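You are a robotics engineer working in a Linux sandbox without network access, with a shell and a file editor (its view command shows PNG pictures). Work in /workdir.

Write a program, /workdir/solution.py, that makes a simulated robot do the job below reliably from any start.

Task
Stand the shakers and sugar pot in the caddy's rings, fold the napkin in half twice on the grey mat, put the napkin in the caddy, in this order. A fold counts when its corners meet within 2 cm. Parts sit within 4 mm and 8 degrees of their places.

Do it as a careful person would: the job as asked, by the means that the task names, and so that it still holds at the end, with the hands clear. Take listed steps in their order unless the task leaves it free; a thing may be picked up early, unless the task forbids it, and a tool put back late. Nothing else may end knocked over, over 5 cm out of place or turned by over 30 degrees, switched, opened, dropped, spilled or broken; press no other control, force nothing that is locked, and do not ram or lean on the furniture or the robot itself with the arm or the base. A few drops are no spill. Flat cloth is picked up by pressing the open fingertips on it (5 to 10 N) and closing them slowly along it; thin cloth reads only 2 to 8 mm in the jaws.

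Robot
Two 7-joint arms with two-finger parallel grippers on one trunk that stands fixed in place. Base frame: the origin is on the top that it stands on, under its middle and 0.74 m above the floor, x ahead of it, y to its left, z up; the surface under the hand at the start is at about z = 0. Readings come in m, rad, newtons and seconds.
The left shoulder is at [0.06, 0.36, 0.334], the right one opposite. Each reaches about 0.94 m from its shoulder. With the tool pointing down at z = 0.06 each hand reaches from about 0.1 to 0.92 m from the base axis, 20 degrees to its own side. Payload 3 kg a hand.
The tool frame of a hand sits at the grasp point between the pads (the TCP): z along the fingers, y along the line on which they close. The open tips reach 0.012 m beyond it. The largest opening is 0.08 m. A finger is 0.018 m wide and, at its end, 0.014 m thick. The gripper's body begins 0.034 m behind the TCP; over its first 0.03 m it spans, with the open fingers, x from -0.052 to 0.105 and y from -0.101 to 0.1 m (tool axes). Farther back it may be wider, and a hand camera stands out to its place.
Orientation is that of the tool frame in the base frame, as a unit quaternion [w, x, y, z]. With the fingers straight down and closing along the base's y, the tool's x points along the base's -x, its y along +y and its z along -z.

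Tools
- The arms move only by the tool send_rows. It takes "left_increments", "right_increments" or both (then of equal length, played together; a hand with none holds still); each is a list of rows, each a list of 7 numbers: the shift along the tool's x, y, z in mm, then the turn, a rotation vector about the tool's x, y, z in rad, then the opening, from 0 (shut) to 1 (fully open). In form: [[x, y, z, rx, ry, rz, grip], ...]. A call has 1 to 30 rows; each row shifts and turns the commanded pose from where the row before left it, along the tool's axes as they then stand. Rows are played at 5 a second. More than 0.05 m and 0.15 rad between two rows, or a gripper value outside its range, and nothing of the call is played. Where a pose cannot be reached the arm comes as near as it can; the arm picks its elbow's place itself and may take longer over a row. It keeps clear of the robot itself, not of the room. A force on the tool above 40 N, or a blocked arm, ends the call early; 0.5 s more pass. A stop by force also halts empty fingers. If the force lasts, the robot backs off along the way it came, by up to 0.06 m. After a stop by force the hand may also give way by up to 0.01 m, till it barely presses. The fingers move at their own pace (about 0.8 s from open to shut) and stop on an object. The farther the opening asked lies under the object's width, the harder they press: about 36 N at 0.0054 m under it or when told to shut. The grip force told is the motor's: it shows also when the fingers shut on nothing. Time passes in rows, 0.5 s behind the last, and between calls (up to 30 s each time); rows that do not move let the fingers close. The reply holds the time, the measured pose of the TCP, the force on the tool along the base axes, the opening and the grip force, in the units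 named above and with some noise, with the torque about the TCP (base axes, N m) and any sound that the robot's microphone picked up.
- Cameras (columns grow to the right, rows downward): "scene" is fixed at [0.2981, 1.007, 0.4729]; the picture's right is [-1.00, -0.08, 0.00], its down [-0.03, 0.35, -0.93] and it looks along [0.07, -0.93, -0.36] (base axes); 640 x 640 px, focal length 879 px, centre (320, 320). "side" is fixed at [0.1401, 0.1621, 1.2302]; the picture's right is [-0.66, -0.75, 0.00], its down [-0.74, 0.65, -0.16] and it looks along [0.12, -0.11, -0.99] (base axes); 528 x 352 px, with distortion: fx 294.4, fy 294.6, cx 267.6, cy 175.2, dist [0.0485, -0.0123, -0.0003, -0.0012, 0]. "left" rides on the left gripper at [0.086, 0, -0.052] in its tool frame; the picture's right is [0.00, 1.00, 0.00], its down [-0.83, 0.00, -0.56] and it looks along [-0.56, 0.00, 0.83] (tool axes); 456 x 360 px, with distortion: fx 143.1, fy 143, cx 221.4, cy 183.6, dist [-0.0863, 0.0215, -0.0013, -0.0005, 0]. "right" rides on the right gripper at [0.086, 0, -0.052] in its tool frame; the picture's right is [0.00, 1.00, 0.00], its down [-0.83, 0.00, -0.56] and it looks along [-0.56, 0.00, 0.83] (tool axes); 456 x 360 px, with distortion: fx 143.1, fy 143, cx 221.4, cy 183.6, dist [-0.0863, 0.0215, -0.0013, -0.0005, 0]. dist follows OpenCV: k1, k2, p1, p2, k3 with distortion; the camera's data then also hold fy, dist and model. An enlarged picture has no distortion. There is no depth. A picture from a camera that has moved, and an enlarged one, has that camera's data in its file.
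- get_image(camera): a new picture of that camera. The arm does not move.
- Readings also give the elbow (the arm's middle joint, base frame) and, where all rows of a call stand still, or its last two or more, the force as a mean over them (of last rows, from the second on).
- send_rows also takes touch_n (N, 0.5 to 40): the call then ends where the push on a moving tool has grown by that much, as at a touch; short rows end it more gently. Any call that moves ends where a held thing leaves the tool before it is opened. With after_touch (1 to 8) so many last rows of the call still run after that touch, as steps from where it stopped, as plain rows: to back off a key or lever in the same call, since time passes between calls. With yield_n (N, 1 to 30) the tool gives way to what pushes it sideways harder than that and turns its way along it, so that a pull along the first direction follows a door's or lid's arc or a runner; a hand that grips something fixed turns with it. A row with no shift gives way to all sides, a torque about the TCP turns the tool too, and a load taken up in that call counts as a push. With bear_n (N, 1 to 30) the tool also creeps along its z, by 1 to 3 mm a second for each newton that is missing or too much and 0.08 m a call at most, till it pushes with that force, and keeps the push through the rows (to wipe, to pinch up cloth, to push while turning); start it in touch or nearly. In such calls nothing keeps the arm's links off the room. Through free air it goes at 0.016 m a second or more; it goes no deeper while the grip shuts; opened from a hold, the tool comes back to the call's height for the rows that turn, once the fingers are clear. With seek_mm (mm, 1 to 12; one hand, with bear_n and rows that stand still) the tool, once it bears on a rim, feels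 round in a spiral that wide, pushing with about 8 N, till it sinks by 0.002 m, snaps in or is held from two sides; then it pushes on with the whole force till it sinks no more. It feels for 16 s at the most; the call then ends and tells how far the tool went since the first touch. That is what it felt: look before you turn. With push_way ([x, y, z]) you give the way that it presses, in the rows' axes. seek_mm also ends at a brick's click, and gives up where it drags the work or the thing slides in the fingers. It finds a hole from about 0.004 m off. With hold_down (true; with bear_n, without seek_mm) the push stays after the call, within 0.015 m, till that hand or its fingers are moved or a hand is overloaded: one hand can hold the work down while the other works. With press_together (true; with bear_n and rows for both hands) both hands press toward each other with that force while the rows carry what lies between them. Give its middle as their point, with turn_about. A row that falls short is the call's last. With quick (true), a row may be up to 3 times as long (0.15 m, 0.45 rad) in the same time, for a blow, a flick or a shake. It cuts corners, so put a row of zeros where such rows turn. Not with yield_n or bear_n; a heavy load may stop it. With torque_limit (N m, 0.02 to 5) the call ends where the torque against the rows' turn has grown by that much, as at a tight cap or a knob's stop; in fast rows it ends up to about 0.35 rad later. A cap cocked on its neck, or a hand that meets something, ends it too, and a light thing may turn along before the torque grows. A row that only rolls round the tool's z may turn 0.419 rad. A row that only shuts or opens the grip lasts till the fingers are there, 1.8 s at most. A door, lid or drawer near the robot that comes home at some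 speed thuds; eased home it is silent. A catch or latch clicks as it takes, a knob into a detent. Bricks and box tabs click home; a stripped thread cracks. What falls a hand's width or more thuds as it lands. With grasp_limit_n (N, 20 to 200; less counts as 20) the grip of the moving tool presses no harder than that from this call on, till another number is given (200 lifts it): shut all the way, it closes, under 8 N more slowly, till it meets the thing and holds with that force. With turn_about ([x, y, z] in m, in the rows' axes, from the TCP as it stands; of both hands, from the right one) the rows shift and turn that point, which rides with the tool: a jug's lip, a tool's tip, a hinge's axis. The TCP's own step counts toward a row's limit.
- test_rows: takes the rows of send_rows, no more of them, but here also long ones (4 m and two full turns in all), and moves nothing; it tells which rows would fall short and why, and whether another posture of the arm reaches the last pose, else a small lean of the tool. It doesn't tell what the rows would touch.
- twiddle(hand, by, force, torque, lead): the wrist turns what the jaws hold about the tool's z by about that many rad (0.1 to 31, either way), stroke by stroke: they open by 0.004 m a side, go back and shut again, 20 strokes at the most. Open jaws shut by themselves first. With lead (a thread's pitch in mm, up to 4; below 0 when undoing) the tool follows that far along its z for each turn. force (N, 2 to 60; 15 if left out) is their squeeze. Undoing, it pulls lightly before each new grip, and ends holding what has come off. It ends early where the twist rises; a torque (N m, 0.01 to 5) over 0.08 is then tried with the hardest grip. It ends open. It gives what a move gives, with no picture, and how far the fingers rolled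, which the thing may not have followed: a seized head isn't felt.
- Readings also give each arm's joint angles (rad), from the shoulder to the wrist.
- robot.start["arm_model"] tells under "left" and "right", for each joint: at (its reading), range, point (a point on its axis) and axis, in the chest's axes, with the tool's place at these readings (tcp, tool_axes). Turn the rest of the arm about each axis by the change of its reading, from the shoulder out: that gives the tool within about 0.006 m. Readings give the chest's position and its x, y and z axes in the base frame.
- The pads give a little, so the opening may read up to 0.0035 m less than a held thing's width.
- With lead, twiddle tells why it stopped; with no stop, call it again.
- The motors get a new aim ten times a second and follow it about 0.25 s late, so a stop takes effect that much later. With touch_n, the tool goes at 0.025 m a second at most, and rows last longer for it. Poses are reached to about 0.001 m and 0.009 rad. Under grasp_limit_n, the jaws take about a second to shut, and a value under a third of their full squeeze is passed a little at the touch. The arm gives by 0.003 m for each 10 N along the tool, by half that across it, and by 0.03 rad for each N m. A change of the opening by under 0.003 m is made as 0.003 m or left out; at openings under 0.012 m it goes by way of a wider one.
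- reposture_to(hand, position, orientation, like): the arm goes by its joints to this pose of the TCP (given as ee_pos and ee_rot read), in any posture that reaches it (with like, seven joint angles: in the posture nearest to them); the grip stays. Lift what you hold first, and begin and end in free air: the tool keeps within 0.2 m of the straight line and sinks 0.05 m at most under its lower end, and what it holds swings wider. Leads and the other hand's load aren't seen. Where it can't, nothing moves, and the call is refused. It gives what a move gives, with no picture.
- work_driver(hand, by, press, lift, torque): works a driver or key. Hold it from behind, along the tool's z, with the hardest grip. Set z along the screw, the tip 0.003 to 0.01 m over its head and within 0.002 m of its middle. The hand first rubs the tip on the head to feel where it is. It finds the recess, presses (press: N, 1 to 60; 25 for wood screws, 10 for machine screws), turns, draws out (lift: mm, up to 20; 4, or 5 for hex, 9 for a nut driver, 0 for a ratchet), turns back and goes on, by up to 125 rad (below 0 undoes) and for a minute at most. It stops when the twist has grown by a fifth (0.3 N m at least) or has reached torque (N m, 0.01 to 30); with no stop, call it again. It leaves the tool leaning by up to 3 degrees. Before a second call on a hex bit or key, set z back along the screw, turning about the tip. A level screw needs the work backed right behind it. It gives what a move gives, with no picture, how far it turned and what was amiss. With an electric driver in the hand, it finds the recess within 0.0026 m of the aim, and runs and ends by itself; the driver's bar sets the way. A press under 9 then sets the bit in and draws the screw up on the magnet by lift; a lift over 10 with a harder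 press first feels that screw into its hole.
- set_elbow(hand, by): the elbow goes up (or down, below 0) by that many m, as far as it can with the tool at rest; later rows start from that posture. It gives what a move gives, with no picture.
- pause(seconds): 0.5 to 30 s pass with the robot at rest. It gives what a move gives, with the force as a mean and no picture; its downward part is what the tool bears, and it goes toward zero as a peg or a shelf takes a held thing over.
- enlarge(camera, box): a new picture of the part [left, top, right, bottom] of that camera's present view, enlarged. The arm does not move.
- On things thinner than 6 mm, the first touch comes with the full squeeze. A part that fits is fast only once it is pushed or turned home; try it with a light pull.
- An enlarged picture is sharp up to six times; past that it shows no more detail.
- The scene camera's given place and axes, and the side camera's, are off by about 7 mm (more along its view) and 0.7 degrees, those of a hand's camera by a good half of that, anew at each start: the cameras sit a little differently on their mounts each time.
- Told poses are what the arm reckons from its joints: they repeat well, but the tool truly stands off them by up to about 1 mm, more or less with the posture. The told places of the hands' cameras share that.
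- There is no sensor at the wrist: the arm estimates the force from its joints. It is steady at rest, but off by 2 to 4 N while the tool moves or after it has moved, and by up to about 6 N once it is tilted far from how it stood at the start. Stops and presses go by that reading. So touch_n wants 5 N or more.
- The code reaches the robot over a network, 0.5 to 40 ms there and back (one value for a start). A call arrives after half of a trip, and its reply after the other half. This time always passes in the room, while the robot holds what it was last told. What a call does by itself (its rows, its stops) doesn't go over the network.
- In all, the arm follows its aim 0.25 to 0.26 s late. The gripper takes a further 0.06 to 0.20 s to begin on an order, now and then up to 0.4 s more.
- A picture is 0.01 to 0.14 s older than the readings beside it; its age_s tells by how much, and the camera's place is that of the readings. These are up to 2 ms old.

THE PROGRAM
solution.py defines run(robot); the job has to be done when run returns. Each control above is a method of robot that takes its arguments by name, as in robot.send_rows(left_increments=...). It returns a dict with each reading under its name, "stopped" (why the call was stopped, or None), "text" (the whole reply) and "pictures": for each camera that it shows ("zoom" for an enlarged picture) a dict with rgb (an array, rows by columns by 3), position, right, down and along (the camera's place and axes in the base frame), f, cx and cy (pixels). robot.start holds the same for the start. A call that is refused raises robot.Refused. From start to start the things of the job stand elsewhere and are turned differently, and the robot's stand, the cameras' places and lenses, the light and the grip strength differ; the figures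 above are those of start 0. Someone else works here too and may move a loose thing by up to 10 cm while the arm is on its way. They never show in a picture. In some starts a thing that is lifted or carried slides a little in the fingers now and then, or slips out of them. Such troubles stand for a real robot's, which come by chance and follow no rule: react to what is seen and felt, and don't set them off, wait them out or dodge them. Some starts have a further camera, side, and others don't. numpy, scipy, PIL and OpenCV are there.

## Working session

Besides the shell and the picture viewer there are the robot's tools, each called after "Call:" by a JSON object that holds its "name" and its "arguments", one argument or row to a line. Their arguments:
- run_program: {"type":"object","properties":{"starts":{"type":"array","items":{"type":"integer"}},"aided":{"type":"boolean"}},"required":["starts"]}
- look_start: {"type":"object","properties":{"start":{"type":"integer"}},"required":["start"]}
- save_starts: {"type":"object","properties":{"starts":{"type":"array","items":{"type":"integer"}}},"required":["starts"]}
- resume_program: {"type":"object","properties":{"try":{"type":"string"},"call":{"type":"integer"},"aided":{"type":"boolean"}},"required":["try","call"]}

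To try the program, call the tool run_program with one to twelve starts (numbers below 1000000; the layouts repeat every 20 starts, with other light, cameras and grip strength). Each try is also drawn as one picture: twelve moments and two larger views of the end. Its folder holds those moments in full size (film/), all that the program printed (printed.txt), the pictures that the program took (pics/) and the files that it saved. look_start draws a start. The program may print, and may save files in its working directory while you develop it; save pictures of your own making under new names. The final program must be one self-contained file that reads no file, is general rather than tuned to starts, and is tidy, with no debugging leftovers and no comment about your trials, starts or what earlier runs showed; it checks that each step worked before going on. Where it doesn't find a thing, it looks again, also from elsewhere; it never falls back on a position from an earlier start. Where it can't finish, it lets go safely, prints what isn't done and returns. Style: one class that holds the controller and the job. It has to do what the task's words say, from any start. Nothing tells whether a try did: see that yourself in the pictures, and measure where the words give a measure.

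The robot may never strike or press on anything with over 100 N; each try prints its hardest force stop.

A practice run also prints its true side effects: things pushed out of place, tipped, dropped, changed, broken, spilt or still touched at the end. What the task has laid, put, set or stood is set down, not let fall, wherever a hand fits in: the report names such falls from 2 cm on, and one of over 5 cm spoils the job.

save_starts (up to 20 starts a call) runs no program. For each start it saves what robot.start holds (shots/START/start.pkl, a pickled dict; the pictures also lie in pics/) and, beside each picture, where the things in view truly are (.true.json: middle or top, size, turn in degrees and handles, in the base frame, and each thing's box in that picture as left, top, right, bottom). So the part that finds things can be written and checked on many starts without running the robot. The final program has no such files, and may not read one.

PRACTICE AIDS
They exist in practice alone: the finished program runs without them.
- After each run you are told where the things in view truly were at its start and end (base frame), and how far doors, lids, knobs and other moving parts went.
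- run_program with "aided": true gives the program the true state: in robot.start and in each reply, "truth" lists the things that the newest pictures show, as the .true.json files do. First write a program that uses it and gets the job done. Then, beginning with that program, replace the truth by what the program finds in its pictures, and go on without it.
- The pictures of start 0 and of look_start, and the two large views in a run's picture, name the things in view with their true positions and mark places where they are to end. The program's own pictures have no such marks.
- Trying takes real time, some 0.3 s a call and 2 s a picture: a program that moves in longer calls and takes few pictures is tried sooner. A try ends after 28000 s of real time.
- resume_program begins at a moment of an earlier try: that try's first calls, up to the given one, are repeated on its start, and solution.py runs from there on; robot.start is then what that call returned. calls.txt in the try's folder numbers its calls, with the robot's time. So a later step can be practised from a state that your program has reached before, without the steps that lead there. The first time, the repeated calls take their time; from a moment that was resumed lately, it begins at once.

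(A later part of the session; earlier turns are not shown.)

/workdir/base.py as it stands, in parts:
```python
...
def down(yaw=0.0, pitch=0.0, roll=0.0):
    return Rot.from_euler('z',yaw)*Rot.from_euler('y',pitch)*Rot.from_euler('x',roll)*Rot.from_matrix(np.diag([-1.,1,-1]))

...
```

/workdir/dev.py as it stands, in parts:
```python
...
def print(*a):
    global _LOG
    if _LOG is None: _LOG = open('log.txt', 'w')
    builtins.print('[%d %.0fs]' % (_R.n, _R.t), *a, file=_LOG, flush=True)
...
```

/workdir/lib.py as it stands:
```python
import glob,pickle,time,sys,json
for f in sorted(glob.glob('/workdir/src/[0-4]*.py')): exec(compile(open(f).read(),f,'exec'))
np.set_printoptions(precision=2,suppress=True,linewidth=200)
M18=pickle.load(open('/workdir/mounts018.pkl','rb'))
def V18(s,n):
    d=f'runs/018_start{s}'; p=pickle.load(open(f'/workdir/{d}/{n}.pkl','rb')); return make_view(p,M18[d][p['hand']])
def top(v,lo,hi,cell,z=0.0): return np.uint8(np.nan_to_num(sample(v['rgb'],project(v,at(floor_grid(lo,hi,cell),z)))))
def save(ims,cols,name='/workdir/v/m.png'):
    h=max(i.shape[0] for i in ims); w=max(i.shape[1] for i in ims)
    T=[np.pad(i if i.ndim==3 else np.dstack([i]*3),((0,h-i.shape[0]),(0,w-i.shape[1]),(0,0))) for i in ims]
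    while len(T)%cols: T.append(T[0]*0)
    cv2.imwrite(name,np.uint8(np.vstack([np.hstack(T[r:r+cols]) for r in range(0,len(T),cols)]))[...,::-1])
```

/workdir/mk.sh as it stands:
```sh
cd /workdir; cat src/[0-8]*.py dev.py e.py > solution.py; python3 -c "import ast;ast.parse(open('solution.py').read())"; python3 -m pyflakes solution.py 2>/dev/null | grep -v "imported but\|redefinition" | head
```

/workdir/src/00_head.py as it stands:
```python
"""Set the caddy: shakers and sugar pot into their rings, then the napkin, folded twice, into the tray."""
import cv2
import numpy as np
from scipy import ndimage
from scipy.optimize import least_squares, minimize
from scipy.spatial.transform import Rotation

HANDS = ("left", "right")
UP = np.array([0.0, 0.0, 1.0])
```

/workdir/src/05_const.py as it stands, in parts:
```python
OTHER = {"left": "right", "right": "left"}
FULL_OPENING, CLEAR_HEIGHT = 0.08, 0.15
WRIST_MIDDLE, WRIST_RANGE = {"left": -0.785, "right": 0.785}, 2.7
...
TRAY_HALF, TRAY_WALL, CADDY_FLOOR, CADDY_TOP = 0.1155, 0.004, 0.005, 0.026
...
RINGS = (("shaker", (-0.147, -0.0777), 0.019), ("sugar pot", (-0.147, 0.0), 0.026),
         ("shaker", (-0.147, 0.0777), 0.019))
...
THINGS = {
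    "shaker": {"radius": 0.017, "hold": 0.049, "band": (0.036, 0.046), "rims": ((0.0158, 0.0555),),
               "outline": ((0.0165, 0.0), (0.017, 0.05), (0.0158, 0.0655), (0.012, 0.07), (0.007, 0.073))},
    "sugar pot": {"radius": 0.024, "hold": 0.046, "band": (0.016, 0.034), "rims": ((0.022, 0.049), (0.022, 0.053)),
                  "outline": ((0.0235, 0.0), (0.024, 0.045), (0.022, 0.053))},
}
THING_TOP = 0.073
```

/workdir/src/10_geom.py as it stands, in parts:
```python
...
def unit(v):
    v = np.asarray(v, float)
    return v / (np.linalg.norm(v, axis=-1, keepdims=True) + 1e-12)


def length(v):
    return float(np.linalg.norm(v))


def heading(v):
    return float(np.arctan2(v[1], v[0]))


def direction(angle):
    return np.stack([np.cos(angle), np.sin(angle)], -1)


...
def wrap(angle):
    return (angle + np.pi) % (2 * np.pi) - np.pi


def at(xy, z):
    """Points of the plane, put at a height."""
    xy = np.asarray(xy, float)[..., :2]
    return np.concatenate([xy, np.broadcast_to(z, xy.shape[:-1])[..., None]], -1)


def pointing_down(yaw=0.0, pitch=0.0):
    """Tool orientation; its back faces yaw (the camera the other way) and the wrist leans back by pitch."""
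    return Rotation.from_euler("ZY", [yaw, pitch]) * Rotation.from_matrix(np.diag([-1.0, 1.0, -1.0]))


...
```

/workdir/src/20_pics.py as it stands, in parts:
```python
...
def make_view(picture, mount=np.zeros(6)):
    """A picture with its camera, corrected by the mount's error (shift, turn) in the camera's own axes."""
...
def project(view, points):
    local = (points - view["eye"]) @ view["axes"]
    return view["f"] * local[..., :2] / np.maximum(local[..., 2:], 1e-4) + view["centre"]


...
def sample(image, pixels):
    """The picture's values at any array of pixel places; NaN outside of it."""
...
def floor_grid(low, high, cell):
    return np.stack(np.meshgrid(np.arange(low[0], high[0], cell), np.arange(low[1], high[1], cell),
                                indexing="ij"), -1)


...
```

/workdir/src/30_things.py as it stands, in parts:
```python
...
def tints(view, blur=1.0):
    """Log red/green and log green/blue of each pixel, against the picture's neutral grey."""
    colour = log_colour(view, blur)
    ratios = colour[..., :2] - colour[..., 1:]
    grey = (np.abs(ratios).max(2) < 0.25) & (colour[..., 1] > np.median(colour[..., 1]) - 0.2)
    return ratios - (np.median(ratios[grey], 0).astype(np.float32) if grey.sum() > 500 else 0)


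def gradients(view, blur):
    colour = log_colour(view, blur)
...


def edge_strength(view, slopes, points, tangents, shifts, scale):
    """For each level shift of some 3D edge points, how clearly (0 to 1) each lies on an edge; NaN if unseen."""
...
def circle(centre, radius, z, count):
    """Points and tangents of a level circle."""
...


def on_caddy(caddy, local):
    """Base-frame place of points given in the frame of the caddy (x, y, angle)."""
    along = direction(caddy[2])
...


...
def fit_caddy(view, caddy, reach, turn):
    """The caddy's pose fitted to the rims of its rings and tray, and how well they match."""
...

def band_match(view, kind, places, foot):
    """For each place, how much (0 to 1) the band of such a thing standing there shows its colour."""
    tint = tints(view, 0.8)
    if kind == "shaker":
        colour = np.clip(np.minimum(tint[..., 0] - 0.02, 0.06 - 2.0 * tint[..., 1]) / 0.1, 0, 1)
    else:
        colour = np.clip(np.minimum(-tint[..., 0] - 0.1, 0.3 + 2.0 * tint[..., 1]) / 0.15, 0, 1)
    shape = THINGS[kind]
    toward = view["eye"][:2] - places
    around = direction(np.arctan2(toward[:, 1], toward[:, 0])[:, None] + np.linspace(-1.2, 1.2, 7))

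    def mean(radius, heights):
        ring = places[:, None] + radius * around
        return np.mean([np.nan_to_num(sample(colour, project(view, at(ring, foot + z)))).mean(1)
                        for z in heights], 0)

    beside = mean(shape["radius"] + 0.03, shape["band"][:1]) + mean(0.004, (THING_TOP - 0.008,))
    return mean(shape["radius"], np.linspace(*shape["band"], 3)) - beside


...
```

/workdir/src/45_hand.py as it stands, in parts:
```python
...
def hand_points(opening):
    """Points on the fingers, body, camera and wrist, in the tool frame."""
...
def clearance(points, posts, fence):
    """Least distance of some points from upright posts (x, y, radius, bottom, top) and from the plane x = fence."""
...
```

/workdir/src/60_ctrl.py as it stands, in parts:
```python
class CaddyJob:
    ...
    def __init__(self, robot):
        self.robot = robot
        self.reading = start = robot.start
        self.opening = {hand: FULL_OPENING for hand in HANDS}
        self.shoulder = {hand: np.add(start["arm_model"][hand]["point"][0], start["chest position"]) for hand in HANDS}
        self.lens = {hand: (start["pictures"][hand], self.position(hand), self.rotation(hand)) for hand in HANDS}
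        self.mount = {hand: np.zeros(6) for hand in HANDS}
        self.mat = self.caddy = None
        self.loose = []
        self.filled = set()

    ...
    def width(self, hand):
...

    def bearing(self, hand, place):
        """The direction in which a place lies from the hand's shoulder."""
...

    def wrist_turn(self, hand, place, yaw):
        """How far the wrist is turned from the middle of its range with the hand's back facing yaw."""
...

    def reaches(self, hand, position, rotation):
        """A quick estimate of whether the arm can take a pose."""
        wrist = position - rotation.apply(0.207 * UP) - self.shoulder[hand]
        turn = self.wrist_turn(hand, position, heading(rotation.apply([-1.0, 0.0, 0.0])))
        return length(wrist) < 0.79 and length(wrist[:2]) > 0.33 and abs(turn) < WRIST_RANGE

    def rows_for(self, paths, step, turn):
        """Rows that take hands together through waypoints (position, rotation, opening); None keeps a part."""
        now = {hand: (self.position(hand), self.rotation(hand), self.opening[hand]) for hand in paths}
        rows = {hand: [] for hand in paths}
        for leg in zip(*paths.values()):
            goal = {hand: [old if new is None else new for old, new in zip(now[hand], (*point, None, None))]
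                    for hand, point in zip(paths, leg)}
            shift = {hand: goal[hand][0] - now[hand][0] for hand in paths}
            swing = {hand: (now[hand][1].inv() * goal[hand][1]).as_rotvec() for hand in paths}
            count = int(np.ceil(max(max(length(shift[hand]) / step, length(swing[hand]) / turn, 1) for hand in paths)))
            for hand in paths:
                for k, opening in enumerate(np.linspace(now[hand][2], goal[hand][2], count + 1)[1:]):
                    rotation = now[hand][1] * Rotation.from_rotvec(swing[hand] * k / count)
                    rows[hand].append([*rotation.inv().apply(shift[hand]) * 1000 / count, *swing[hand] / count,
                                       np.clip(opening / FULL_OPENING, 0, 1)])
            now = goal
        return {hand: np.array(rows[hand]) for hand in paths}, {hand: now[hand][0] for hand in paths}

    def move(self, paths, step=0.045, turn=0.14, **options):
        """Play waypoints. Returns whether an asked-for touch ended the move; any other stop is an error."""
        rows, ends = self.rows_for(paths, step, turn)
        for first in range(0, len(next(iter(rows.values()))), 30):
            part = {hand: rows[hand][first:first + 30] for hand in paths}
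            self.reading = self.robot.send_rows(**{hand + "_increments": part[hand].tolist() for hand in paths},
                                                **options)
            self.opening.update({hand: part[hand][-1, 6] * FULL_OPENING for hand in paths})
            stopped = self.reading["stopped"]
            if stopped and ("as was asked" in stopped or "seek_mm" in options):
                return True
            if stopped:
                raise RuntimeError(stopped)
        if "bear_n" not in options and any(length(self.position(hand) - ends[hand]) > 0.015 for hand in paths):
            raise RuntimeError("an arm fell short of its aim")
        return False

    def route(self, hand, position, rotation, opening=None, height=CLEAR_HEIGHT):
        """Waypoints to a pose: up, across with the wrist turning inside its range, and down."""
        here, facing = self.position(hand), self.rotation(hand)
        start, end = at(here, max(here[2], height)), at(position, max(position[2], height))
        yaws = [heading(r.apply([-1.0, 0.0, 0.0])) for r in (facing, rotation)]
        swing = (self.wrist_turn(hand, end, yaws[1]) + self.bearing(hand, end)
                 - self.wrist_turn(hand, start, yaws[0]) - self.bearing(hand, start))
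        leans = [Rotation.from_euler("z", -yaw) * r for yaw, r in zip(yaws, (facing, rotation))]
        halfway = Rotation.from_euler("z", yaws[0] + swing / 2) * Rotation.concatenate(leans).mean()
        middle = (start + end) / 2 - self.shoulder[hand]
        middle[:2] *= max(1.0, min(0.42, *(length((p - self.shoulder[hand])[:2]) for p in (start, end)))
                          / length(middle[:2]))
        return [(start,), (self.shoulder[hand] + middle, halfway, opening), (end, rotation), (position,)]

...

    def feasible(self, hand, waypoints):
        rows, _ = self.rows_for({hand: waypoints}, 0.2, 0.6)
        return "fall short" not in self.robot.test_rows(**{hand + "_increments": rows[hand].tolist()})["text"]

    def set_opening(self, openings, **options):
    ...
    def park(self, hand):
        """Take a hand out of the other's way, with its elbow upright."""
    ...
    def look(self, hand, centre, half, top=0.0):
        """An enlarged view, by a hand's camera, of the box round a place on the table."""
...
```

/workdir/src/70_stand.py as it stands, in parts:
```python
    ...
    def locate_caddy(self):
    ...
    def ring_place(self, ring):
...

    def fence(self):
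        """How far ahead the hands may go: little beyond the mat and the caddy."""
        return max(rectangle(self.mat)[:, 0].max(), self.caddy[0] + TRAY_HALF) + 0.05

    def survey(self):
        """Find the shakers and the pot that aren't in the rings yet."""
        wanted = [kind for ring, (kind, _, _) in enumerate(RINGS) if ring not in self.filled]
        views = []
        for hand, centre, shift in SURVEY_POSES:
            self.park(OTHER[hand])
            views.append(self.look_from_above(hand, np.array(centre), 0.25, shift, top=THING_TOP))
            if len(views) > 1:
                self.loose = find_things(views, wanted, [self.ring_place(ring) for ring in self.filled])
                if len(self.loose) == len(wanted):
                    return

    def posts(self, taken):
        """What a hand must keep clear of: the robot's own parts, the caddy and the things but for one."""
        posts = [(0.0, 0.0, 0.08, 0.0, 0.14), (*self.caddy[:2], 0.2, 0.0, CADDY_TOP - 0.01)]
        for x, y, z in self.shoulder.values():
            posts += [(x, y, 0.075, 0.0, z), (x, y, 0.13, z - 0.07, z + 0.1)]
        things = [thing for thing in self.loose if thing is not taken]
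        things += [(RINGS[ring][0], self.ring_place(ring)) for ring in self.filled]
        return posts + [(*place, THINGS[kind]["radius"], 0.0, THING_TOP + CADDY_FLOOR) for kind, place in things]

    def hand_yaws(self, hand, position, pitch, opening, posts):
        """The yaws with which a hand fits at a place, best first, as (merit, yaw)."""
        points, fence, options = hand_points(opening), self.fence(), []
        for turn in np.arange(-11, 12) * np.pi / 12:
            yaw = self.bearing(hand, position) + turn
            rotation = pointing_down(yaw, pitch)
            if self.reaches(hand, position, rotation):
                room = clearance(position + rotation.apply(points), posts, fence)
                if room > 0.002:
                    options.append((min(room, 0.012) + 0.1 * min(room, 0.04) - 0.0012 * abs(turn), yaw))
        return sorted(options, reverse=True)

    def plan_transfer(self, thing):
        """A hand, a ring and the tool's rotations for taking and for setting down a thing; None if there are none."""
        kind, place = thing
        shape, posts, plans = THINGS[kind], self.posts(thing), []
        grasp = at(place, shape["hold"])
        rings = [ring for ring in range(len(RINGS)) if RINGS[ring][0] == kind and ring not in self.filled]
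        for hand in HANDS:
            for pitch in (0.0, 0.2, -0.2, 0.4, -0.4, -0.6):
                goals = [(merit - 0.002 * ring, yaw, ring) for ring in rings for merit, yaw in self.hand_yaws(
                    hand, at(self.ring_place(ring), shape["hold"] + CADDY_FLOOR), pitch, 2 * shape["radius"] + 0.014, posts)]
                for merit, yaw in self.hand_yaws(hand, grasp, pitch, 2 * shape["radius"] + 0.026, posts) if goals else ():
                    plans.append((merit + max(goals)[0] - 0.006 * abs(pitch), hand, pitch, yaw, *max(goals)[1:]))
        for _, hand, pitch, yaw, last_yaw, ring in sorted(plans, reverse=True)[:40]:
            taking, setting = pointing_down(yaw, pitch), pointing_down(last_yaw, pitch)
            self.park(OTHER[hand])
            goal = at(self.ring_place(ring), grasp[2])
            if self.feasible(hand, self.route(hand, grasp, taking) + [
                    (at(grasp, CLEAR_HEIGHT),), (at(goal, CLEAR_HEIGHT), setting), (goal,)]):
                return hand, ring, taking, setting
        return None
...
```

View /workdir/v/m.png

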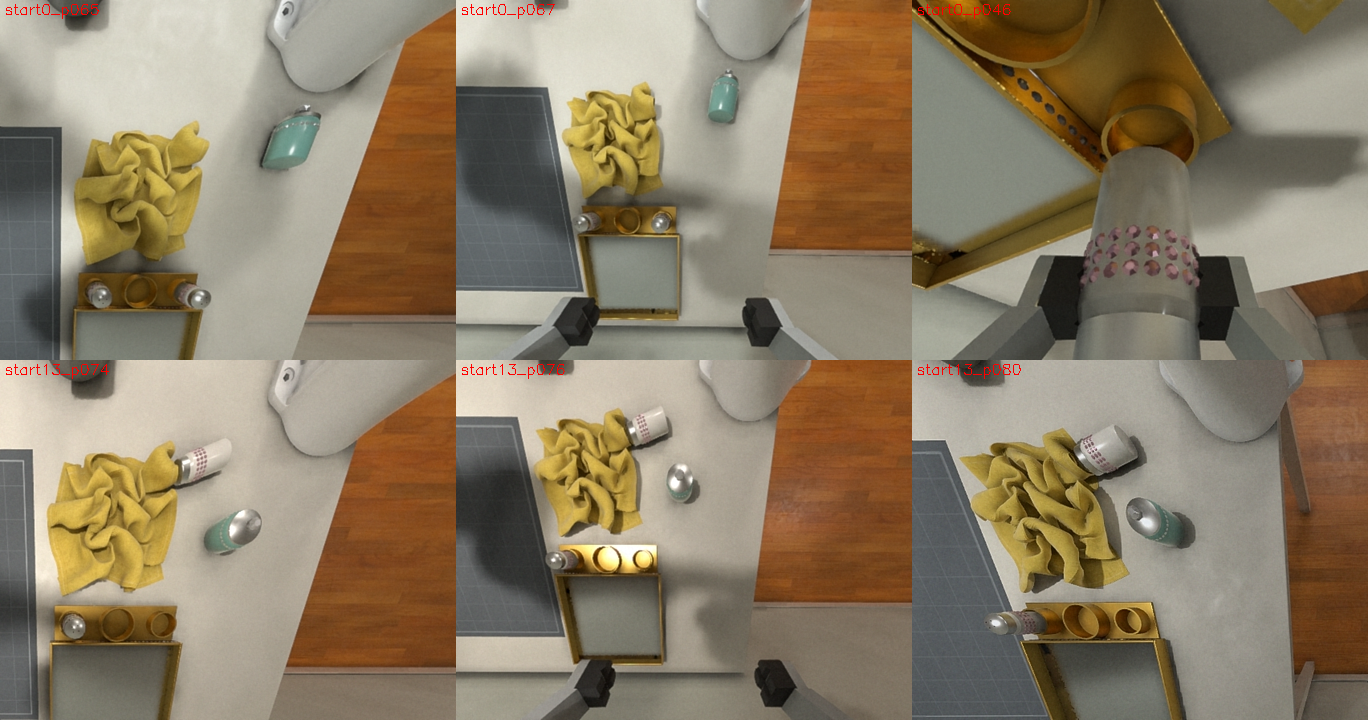

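```bash
cd /workdir && python3 - <<'E'
p='src/30_things.py'; s=open(p).read()
i=s.index('def band_match')
s=s[:i]+'''def band_colour(view, kind):
    """How much (0 to 1) each pixel has the colour of the band round such a thing."""
    tint = tints(view, 0.8)
    if kind == "shaker":
        return np.clip(np.minimum(tint[..., 0] - 0.02, 0.06 - 2.0 * tint[..., 1]) / 0.1, 0, 1)
    return np.clip(np.minimum(-tint[..., 0] - 0.1, 0.3 + 2.0 * tint[..., 1]) / 0.15, 0, 1)


def hold_point(thing):
    """Where on its axis a thing is gripped. It stands if its yaw is None, else it lies with its top that way."""
    shape = THINGS[thing.kind]
    return at(thing.place, thing.floor + shape["hold" if thing.yaw is None else "radius"])


def girdle(thing, eye, radius, height, angles):
    """Points and tangents of a circle round a thing's axis, at angles from the side that faces the eye."""
    axis = UP if thing.yaw is None else at(direction(thing.yaw), 0.0)
    centre = hold_point(thing) + (height - THINGS[thing.kind]["hold"]) * axis
    across = unit(np.cross(axis, eye - centre))
    plane = np.array([np.cross(across, axis), across])
    return centre + radius * direction(angles) @ plane, direction(angles + np.pi / 2) @ plane


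def band_match(view, colour, thing, shifts):
    """For each level shift of a thing, how much (0 to 1) its band shows the colour and its surroundings don't."""
    shape = THINGS[thing.kind]

    def mean(radius, heights):
        points = np.concatenate([girdle(thing, view["eye"], radius, z, np.linspace(-1.2, 1.2, 7))[0] for z in heights])
        return np.nan_to_num(sample(colour, project(view, points + at(shifts, 0.0)[:, None]))).mean(1)

    beside = mean(shape["radius"] + 0.03, shape["band"][:1]) + mean(0.008, (THING_TOP - 0.008,))
    return mean(shape["radius"], np.linspace(*shape["band"], 3)) - beside


def thing_edges(view, thing):
    """Points and tangents of the edges that a thing shows to a camera."""
    shape = THINGS[thing.kind]
    around = np.arange(48) * np.pi / 24
    surface = np.concatenate([girdle(thing, view["eye"], r, z, around)[0] for r, z in shape["outline"]])
    hull = surface[cv2.convexHull(np.float32(project(view, surface)), returnPoints=False)[:, 0]]
    curves = [girdle(thing, view["eye"], r, z, np.linspace(-1.4, 1.4, 20)) for r, z in shape["rims"]]
    for a, b in zip(hull, np.roll(hull, -1, 0)):
        count = max(1, round(length(b - a) / 0.003))
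        curves.append((a + (b - a) * (np.arange(count)[:, None] + 0.5) / count, np.tile(unit(b - a), (count, 1))))
    return [np.concatenate(part) for part in zip(*curves)]


def fit_thing(views, thing, reach, yaws=(None,)):
    """The pose near a thing's, with one of some yaws, that fits best; and its edges' and band's match in each view."""
    maps = [(view, gradients(view, 0.8), band_colour(view, thing.kind)) for view in views]

    def best_of(poses, span, cell):
        shifts = floor_grid([-span] * 2, [span + 1e-6] * 2, cell).reshape(-1, 2)
        best = (-np.inf,)
        for pose in poses:
            edges = np.array([np.nan_to_num(edge_strength(view, slopes, *thing_edges(view, pose), shifts, 0.02)).mean(1)
                              for view, slopes, _ in maps])
            band = np.array([band_match(view, colour, pose, shifts) for view, _, colour in maps])
            merit = (edges + 0.4 * band).sum(0)
            k = np.argmax(merit)
            if merit[k] > best[0]:
                best = (merit[k], pose._replace(place=pose.place + shifts[k]), edges[:, k], band[:, k])
        return best[1:]

    thing = best_of([thing._replace(yaw=yaw) for yaw in yaws], reach, max(0.001, reach / 14))[0]
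    turns = [None] if thing.yaw is None else thing.yaw + np.linspace(-0.16, 0.16, 9)
    return best_of([thing._replace(yaw=yaw) for yaw in turns], 0.003, 0.0004)


def spot_things(views, kind, count):
    """The places on the table where the views agree best on the colour of such a thing's band, best first."""
    cell = 0.004
    grid = floor_grid((0.0, -0.55), (0.75, 0.55), cell)
    seen = []
    for view in views:
        colour = np.nan_to_num(sample(band_colour(view, kind), project(view, at(grid, 0.035))))
        seen.append(ndimage.gaussian_filter(colour, 0.014 / cell) - ndimage.gaussian_filter(colour, 0.04 / cell))
    match = np.sqrt(np.sort(np.clip(seen, 0, 1), 0)[-2:].prod(0))
    spots = []
    while len(spots) < count and match.max() > 0.01:
        spots.append(grid[np.unravel_index(np.argmax(match), match.shape)])
        match[np.linalg.norm(grid - spots[-1], axis=2) < 0.04] = 0
    return spots


def find_things(views, wanted, taken):
    """Those of the wanted kinds of things that two or more views show, apart from the taken places."""
    found = []
    for kind in sorted(set(wanted)):
        fits = []
        for spot in spot_things(views, kind, wanted.count(kind) + len(taken) + 2):
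            if all(length(spot - place) > 0.03 for place in taken):
                thing, edges, band = fit_thing(views, Thing(kind, spot, None, 0.0), 0.028, ANY_YAW)
                print("   cand", kind, (spot * 1000).round(), (thing.place * 1000).round(), thing.yaw, edges, band)
                if np.sort(edges)[-2] > 0.55 and np.sort(band)[-2:].sum() > 0.45:
                    fits.append((np.sort(edges + band)[-2:].sum(), thing))
        for _, thing in sorted(fits, key=lambda fit: -fit[0]):
            if (sum(other.kind == kind for other in found) < wanted.count(kind)
                    and all(length(other.place - thing.place) > 0.03 for other in found)):
                found.append(thing)
    return found
'''
open(p,'w').write(s)
p='src/05_const.py'; s=open(p).read()
s+='''ANY_YAW = (None, *np.arange(24) * np.pi / 12)
Thing = namedtuple("Thing", "kind place yaw floor")
'''
open(p,'w').write(s)
p='src/00_head.py'; s=open(p).read()
s=s.replace('import cv2\n','from collections import namedtuple\n\nimport cv2\n')
open(p,'w').write(s)
E
cat >> lib.py <<'E'
def P(run,n):
    p=pickle.load(open(f'/workdir/runs/{run}/p{n:03d}.pkl','rb')); return make_view(p,p['mount'])
def pics(run,tag=''):
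    import re
    return [int(re.match(r'\[(\d+)',l).group(1)) for l in open(f'/workdir/runs/{run}/log.txt') if '   pic ' in l and tag in l]
E
cat > t.py <<'E'
from lib import *
W=['shaker','shaker','sugar pot']
for run,ns in (('021_start0',(21,23)),('021_start0',(65,67)),('021_start13',(74,76)),('021_start13',(74,76,80)),('021_start9',(21,23)),('021_start12',(21,23))):
    vs=[P(run,n) for n in ns]
    T=[(t['name'][:2],t['centre'],t['yaw'],t['tilt']) for t in vs[1]['picture']['truth'] if t['name'] in THINGS]
    t0=time.time(); print(run,T); R=find_things(vs,W,[]); print('  ',len(R),time.time()-t0)
E
python3 t.py
```

```text
021_start0 [('sh', [0.137, 0.21, 0.037], 102.0, 0), ('sh', [0.464, 0.287, 0.037], 108.0, 0), ('su', [0.249, 0.316, 0.037], 91.0, 0)]
   cand shaker [144. 206.] [138. 210.] None [0.73 0.74] [0.64 0.52]
   cand shaker [456. 278.] [465. 287.] None [0.77 0.68] [0.71 0.2 ]
   cand sugar pot [260. 298.] [249. 317.] None [0.82 0.75] [0.62 0.12]
   3 2.868130922317505
021_start0 [('sh', [0.428, 0.202, 0.042], 62.0, 0), ('sh', [0.427, 0.048, 0.042], 99.0, 0), ('su', [0.193, 0.321, 0.023], 81.0, 92)]
   cand shaker [424.  42.] [431.  50.] None [0.91 0.83] [ 0.14 -0.  ]
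   cand shaker [428. 202.] [431. 207.] None [0.87 0.88] [0.2  0.01]
   cand sugar pot [208. 314.] [223. 315.] 6.141385919380436 [0.76 0.75] [0.77 0.75]
   cand sugar pot [176. 338.] [185. 322.] 2.9597932657906436 [0.81 0.8 ] [0.65 0.64]
   cand sugar pot [244. 294.] [223. 315.] 6.141385919380436 [0.76 0.75] [0.77 0.75]
   1 5.191689729690552
021_start13 [('sh', [0.15, 0.174, 0.016], 16.0, 91), ('sh', [0.379, -0.002, 0.042], 58.0, 0), ('su', [0.24, 0.234, 0.037], 127.0, 0)]
   cand shaker [160. 170.] [155. 161.] 5.054188368183839 [0.73 0.81] [0.7  0.56]
   cand sugar pot [256. 226.] [239. 235.] None [0.83 0.78] [0.45 0.07]
   2 2.073042869567871
021_start13 [('sh', [0.15, 0.174, 0.016], 16.0, 91), ('sh', [0.379, -0.002, 0.042], 58.0, 0), ('su', [0.24, 0.234, 0.037], 127.0, 0)]
   cand shaker [164. 174.] [155. 161.] 5.054188368183839 [0.72 0.81 0.84] [0.69 0.57 0.67]
   cand shaker [384.   2.] [380.  -7.] None [0.84 0.87 0.81] [0.   0.4  0.43]
   cand shaker [ 96. 406.] [121. 422.] 5.457787143782138 [0.66 0.64 0.45] [ 0.   -0.01  0.03]
   cand sugar pot [252. 234.] [240. 234.] None [0.82 0.78 0.81] [0.47 0.05 0.46]
   3 6.165259599685669
021_start9 [('sh', [0.17, 0.244, 0.037], 77.0, 0), ('sh', [0.234, 0.257, 0.037], 87.0, 0), ('su', [0.266, 0.326, 0.037], 115.0, 0)]
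   cand shaker [176. 238.] [169. 244.] None [0.77 0.74] [0.61 0.66]
   cand shaker [244. 254.] [233. 258.] None [0.78 0.73] [0.45 0.26]
   cand sugar pot [276. 310.] [265. 328.] None [0.83 0.76] [0.56 0.12]
   3 3.1113834381103516Traceback (most recent call last):
  File "/workdir/t.py", line 4, in <module>
    vs=[P(run,n) for n in ns]
        ~^^^^^^^
  File "/workdir/lib.py", line 14, in P
    p=pickle.load(open(f'/workdir/runs/{run}/p{n:03d}.pkl','rb')); return make_view(p,p['mount'])
                  ~~~~^^^^^^^^^^^^^^^^^^^^^^^^^^^^^^^^^^^^^^^^^^
FileNotFoundError: [Errno 2] No such file or directory: '/workdir/runs/021_start12/p021.pkl'
```

```bash
cd /workdir && cat > t.py <<'E'
from lib import *
ims=[]
def draw(v,th,col,im):
    pts,_=thing_edges(v,th)
    for u in project(v,pts): cv2.circle(im,(int(round(u[0])),int(round(u[1]))),1,col,-1)
for run,n,kind,c in (('021_start0',70,'sugar pot',(0.193,0.321)),('021_start0',81,'sugar pot',(0.193,0.321)),('021_start0',55,'sugar pot',(0.249,0.316))):
    v=P(run,n); im=np.uint8(v['rgb']).copy()
    for yaws,col in (([None],(255,0,0)),(np.arange(-3,4)*0.26+3.0,(0,0,255)),(np.arange(-3,4)*0.26,(255,0,255))):
        th,e,b=fit_thing([v],Thing(kind,np.array(c),None,0.0),0.03,yaws); print(n,th.place*1000,th.yaw,e,b)
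        if (n==55)==(yaws[0] is None): draw(v,th,col,im)
    ims.append(im)
save(ims,3)
E
python3 t.py
```

```text
70 [188.91 326.83] None [0.51] [0.87]
70 [184.23 323.34] 3.0 [0.85] [0.66]
70 [224.   316.77] -0.18000000000000002 [0.69] [0.66]
81 [189.86 325.09] None [0.52] [0.83]
81 [185.03 323.34] 2.96 [0.82] [0.67]
81 [225.2  317.57] -0.1 [0.68] [0.67]
55 [249.6 317. ] None [0.83] [0.35]
55 [236.34 332.94] 2.44 [0.65] [0.17]
55 [263.26 325.86] 0.44 [0.53] [0.31]
```

View /workdir/v/m.png

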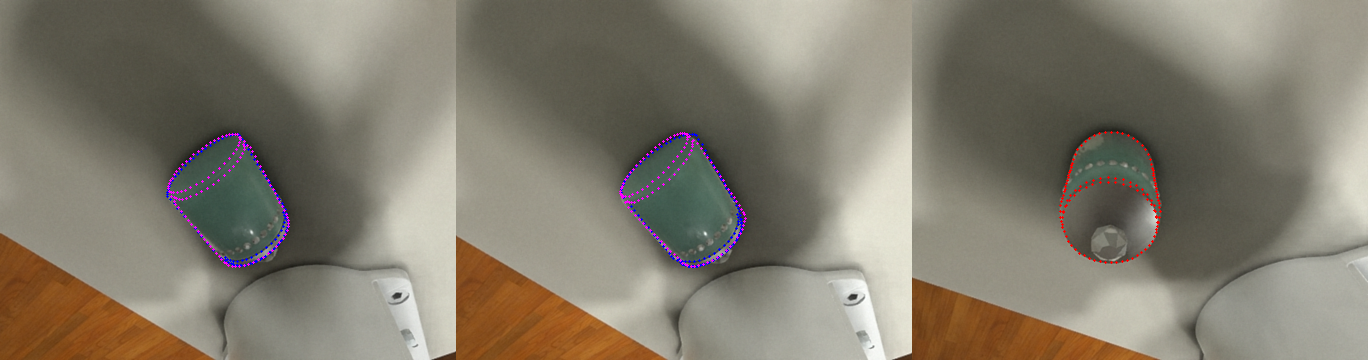

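```bash
cd /workdir && python3 - <<'E'
p='src/30_things.py'; s=open(p).read()
s=s.replace("fits.append((np.sort(edges + band)[-2:].sum(), thing))","fits.append((np.sort(edges + 0.3 * band)[-2:].sum(), thing))").replace("merit = (edges + 0.4 * band).sum(0)","merit = (edges + 0.3 * band).sum(0)")
open(p,'w').write(s)
p='src/45_hand.py'; s=open(p).read()
s+='''

def swept(points, poses):
    """Where points of the tool frame pass on the way through poses (position, rotation)."""
    passed = []
    for (a, first), (b, second) in zip(poses, poses[1:]):
        swing = (first.inv() * second).as_rotvec()
        for part in np.linspace(0, 1, 2 + int(length(b - a) / 0.015 + length(swing) / 0.15)):
            passed.append(a + part * (b - a) + (first * Rotation.from_rotvec(part * swing)).apply(points))
    return np.concatenate(passed)


def backed_off(position, rotation, distance=0.1):
    return position - rotation.apply(distance * UP)


def yaw_of(rotation):
    return heading(rotation.apply([-1.0, 0.0, 0.0]))
'''
open(p,'w').write(s)
p='src/60_ctrl.py'; s=open(p).read()
i=s.index('    def route('); j=s.index('    def feasible(')
s=s[:i]+'''    def route(self, hand, start, end, height):
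        """Poses from one to another: up to a height, across with the wrist turning inside its range, and down."""
        shoulder = self.shoulder[hand]
        first, last = (at(position, max(position[2], height)) for position, _ in (start, end))
        yaws = [self.bearing(hand, position) + WRIST_MIDDLE[hand] + self.wrist_turn(hand, position, yaw_of(rotation))
                for position, rotation in (start, end)]
        leans = [Rotation.from_euler("z", -yaw) * rotation for yaw, (_, rotation) in zip(yaws, (start, end))]
        halfway = Rotation.from_euler("z", np.mean(yaws)) * Rotation.concatenate(leans).mean()
        middle = (first + last) / 2 - shoulder
        middle[:2] *= max(1.0, min(0.42, *(length((p - shoulder)[:2]) for p in (first, last))) / length(middle[:2]))
        return [(first, start[1]), (shoulder + middle, halfway), (last, end[1]), end]

    def pose(self, hand):
        return self.position(hand), self.rotation(hand)

    def travel(self, hand, position, rotation, opening=None, height=CLEAR_HEIGHT, step=0.045):
        up, across, *down = self.route(hand, self.pose(hand), (position, rotation), height)
        self.move({hand: [up, (*across, opening), *down]}, step)

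    def lower(self, hand, height, force=6):
        """Go straight down toward a height until the tool or its load touches; whether it did."""
        return self.move({hand: [(at(self.position(hand), height),)]}, touch_n=force)

'''+s[j:]
s=s.replace("turn = self.wrist_turn(hand, position, heading(rotation.apply([-1.0, 0.0, 0.0])))","turn = self.wrist_turn(hand, position, yaw_of(rotation))")
s=s.replace("wrist = position - rotation.apply(0.207 * UP) - self.shoulder[hand]","wrist = backed_off(position, rotation, 0.207) - self.shoulder[hand]")
s=s.replace("self.position(hand), self.rotation(hand)) for hand in HANDS}","*self.pose(hand)) for hand in HANDS}")
s=s.replace("now = {hand: (self.position(hand), self.rotation(hand), self.opening[hand]) for hand in paths}","now = {hand: (*self.pose(hand), self.opening[hand]) for hand in paths}")
s=s.replace("""        for leg in zip(*paths.values()):
""","""        for leg in zip(*paths.values()):
""")
open(p,'w').write(s)
p='src/70_stand.py'; s=open(p).read()
i=s.index('    def posts(')
s=s[:i]+'''    def posts(self, taken):
        """What a hand must keep clear of: the robot's own parts, the caddy and the things but for one."""
        posts = [(0.0, 0.0, 0.08, 0.0, 0.14)]
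        posts += [(*on_caddy(self.caddy, (x, y)), 0.07, 0.0, CADDY_TOP - 0.012) for x in (-0.12, 0.0, 0.06)
                  for y in (-0.06, 0.06)]
        for x, y, z in self.shoulder.values():
            posts += [(x, y, 0.075, 0.0, z), (x, y, 0.13, z - 0.07, z + 0.1)]
        for thing in self.loose + [self.seated(ring) for ring in self.filled]:
            radius = THINGS[thing.kind]["radius"]
            if thing is not taken and thing.yaw is None:
                posts.append((*thing.place, radius, 0.0, THING_TOP + thing.floor))
            elif thing is not taken:
                posts += [(*thing.place + k * direction(thing.yaw), radius, 0.0, 2 * radius) for k in (-0.035, 0.0, 0.01)]
        return posts

    def hand_yaws(self, hand, position, pitch, opening, posts, yaws=None):
        """Those of some yaws with which a hand can go to a place along its fingers, as (merit, yaw)."""
        points, fence, options = hand_points(opening), self.fence(), []
        for yaw in np.arange(24) * np.pi / 12 if yaws is None else yaws:
            rotation = pointing_down(yaw, pitch)
            if self.reaches(hand, position, rotation):
                passed = [backed_off(position, rotation, back) + rotation.apply(points) for back in (0, 0.03, 0.06, 0.1)]
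                room = clearance(np.concatenate(passed), posts, fence)
                if room > 0.002:
                    turn = abs(wrap(yaw - self.bearing(hand, position)))
                    options.append((min(room, 0.012) + 0.1 * min(room, 0.04) - 0.0012 * turn, yaw))
        return options

    def side_spot(self):
        return self.mat[:2] + [0.03, 0.1]

    def goals(self, hand, thing, pitch, yaw, posts):
        """Where a thing, taken with this pitch and yaw, can be put next, as (merit, thing as put, tool rotation).

        A standing thing goes into a ring. A fallen one is stood up on the mat if it is held steeply enough,
        else laid there so that it can be.
        """
        opening = 2 * THINGS[thing.kind]["radius"] + 0.014
        if thing.yaw is None:
            ends = [(-0.002 * ring, self.seated(ring), pitch) for ring in range(len(RINGS))
                    if RINGS[ring][0] == thing.kind and ring not in self.filled]
        else:
            upright = Thing(thing.kind, self.side_spot(), None, 0.0)
            ends = [(0.05, upright, pitch - np.pi / 2) if pitch == STEEP else (0.0, upright._replace(yaw=0.0), pitch)]
        goals = []
        for bonus, put, last_pitch in ends:
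            for merit, last_yaw in self.hand_yaws(hand, hold_point(put), last_pitch, opening, posts):
                if put.yaw is not None:
                    put = put._replace(yaw=thing.yaw + last_yaw - yaw)
                    merit += 0.01 * np.sin(put.yaw)
                goals.append((merit + bonus, put, pointing_down(last_yaw, last_pitch)))
        return sorted(goals, key=lambda goal: -goal[0])[:2]

    def carrying_height(self, hand, thing, taking, goal, posts):
        """The least height of the tool at which it and its load pass over the napkin and whatever is in the way."""
        grasp, shape = hold_point(thing), THINGS[thing.kind]
        load = [girdle(thing, UP, shape["radius"], z, np.arange(8) * np.pi / 4)[0] for z in (0.0, 0.035, 0.07)]
        points = np.r_[hand_points(2 * shape["radius"]), taking.inv().apply(np.concatenate(load) - grasp)]
        for height in max(grasp[2], goal[0][2] - CADDY_FLOOR) + np.array([0.048, 0.07, 0.095]):
            if clearance(swept(points, self.route(hand, (grasp, taking), goal, height)[:3]), posts, self.fence()) > 0.006:
                return height
        return None

    def plan_transfer(self, thing):
        """(hand, tool rotation, carrying height, thing as put, tool rotation then) to move a thing; None if none."""
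        posts, grasp, plans = self.posts(thing), hold_point(thing), []
        opening = 2 * THINGS[thing.kind]["radius"] + 0.026
        if thing.yaw is None:
            grips = [(pitch, None) for pitch in (0.0, 0.2, -0.2, -0.4, -0.6)]
        else:
            grips = [(pitch, [yaw]) for pitch in (0.0, 0.3, 0.6, -0.2) for yaw in (thing.yaw, thing.yaw + np.pi)]
            grips.append((STEEP, [thing.yaw]))
        for hand in HANDS:
            for pitch, yaws in grips:
                options = self.hand_yaws(hand, grasp, pitch, opening, posts, yaws)
                for gain, put, setting in self.goals(hand, thing, pitch, options[0][1], posts) if options else ():
                    plans += [(merit + gain - 0.006 * abs(pitch), hand, pointing_down(yaw, pitch), put, setting)
                              for merit, yaw in options]
        for _, hand, taking, put, setting in sorted(plans, key=lambda plan: -plan[0])[:60]:
            goal = (hold_point(put), setting)
            height = self.carrying_height(hand, thing, taking, goal, posts)
            if height is not None:
                self.park(OTHER[hand])
                way = self.route(hand, self.pose(hand), (backed_off(grasp, taking), taking), CLEAR_HEIGHT)
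                if self.feasible(hand, way + [(grasp,)] + self.route(hand, (grasp, taking), goal, height + 0.005)):
                    return hand, taking, height, put, setting
        return None

    def inspect(self, hand, thing, rotation):
        """The thing's pose as seen from where the hand is about to take it."""
        self.travel(hand, backed_off(hold_point(thing), rotation), rotation, 2 * THINGS[thing.kind]["radius"] + 0.026)
        seen, edges, band = fit_thing([self.look(hand, thing.place, 0.07, THING_TOP)], thing, 0.045, ANY_YAW)
        print("inspect", seen, edges, band)
        if edges[0] < 0.62 or edges[0] + band[0] < 0.8:
            raise RuntimeError(f"the {thing.kind} isn't where it was")
        return seen

    def take_thing(self, hand, thing, rotation):
        grasp, diameter = hold_point(thing), 2 * THINGS[thing.kind]["radius"]
        if thing.yaw is not None:
            rotation = Rotation.from_euler("z", wrap(2 * (thing.yaw - yaw_of(rotation))) / 2) * rotation
            grasp = grasp + 0.002 * UP
        self.move({hand: [(backed_off(grasp, rotation, 0.05), rotation)]})
        if self.move({hand: [(grasp,)]}, touch_n=9) and length(self.position(hand) - grasp) > 0.012:
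            raise RuntimeError(f"the hand met something on its way to the {thing.kind}")
        self.set_opening({hand: 0.0}, grasp_limit_n=40)
        if abs(self.width(hand) - diameter) > 0.007:
            raise RuntimeError(f"the {thing.kind} wasn't caught")
        self.held = hand

    def let_go(self, hand):
        self.set_opening({hand: min(FULL_OPENING, self.width(hand) + 0.016)})
        self.held = None
        self.move({hand: [(backed_off(*self.pose(hand), 0.05),), (backed_off(*self.pose(hand)),)]}, 0.025)

    def put_in_ring(self, hand, ring):
        kind, height = RINGS[ring][0], hold_point(self.seated(ring))[2]
        self.check_caddy(hand, 0.005)
        self.move({hand: [(at(self.ring_place(ring), height + CADDY_TOP + 0.006),)]}, 0.02)
        self.lower(hand, height - 0.008)
        if self.position(hand)[2] > height + 0.013:
            self.move({hand: [(None,)] * 2}, bear_n=8, seek_mm=7)
        print("depth", self.position(hand)[2] - height)
        if self.position(hand)[2] > height + 0.013:
            raise RuntimeError(f"the {kind} didn't go into its ring")
        self.let_go(hand)
        if not self.check_caddy(hand, 0.005) or not self.ring_holds(hand, ring):
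            self.caddy = None
            raise RuntimeError(f"the {kind} doesn't stand in its ring")
        self.filled.add(ring)

    def check_caddy(self, hand, reach):
        """Refine the caddy's pose from where the hand is; whether it is seen there."""
        view = self.look(hand, on_caddy(self.caddy, (-0.11, 0.0)), np.array([0.08, 0.13]), CADDY_TOP)
        caddy, match = fit_caddy(view, self.caddy, reach, 0.016)
        print("caddy", caddy, match)
        if match > 0.56:
            self.caddy = caddy
        return match > 0.56

    def ring_holds(self, hand, ring):
        thing = self.seated(ring)
        seen, edges, _ = fit_thing([self.look(hand, thing.place, 0.05, THING_TOP)], thing, 0.008)
        print("seated", seen.place - thing.place, edges)
        return edges[0] > 0.6 and length(seen.place - thing.place) < 0.005

    def move_one_thing(self):
        """Take the next loose thing a stage further: onto its foot, or into a ring."""
        for thing in sorted(self.loose, key=lambda thing: (length(thing.place - self.side_spot()) > 0.08,
                                                           thing.kind, -thing.place[0])):
            plan = self.plan_transfer(thing)
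            if plan:
                break
        else:
            raise RuntimeError("no way to take the shakers or the pot was found")
        hand, taking, height, put, setting = plan
        print("plan", thing, hand, taking.as_euler("ZYX"), height, put)
        seen = self.inspect(hand, thing, taking)
        self.loose = [seen if other is thing else other for other in self.loose]
        if (length(seen.place - thing.place) > 0.01 or (seen.yaw is None) != (thing.yaw is None)
                or (seen.yaw is not None and abs(wrap(seen.yaw - thing.yaw)) > 0.3)):
            return
        self.take_thing(hand, seen, taking)
        self.loose = [other for other in self.loose if other is not seen]
        self.travel(hand, hold_point(put) + 0.04 * UP, setting, height=height, step=0.022)
        if put.floor:
            self.put_in_ring(hand, min(range(len(RINGS)), key=lambda ring: length(self.ring_place(ring) - put.place)))
        else:
            self.lower(hand, hold_point(put)[2] - 0.01)
            self.let_go(hand)
            self.loose.append(put)

    def stand_things(self):
        troubles = 0
        for _ in range(30):
            try:
                if self.caddy is None:
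                    self.locate_caddy()
                if len(self.filled) == len(RINGS):
                    return
                if not self.loose:
                    self.survey()
                self.move_one_thing()
            except RuntimeError as trouble:
                print(trouble)
                troubles += 1
                self.loose = []
                self.withdraw()
                if troubles > 6:
                    break
        raise RuntimeError("the shakers and the pot aren't all in their rings")

    def withdraw(self):
        """After a trouble: set down what is still held, on the mat if that can be reached, and lift the hands."""
        hand, self.held = self.held, None
        if hand and self.width(hand) > 0.02:
            spot = self.side_spot()
            self.attempt(self.move, {hand: [(backed_off(*self.pose(hand), 0.03),)]})
            self.attempt(self.travel, hand, at(spot, 0.1), self.rotation(hand), step=0.022)
            self.attempt(self.lower, hand, 0.012)
        for hand in HANDS:
            if self.position(hand)[2] < CLEAR_HEIGHT - 0.01:
                self.attempt(self.let_go, hand)

    @staticmethod
    def attempt(step, *arguments, **options):
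        try:
            step(*arguments, **options)
        except RuntimeError as trouble:
            print(trouble)
'''
s=s.replace('''    def fence(self):''','''    def seated(self, ring):
        return Thing(RINGS[ring][0], self.ring_place(ring), None, CADDY_FLOOR)

    def fence(self):''')
s=s.replace("[self.ring_place(ring) for ring in self.filled])","[self.ring_place(ring) for ring in self.filled])")
open(p,'w').write(s)
p='src/60_ctrl.py'; s=open(p).read()
s=s.replace("self.mat = self.caddy = None","self.mat = self.caddy = self.held = None")
s=s.replace("""            if stopped:
                raise RuntimeError(stopped)""","""            if stopped:
                raise RuntimeError(stopped)""")
open(p,'w').write(s)
p='src/05_const.py'; s=open(p).read()
s=s.replace("FULL_OPENING, CLEAR_HEIGHT = 0.08, 0.15","FULL_OPENING, CLEAR_HEIGHT, STEEP = 0.08, 0.15, 0.9")
open(p,'w').write(s)
E
sh mk.sh
```

```text
(no output)
```

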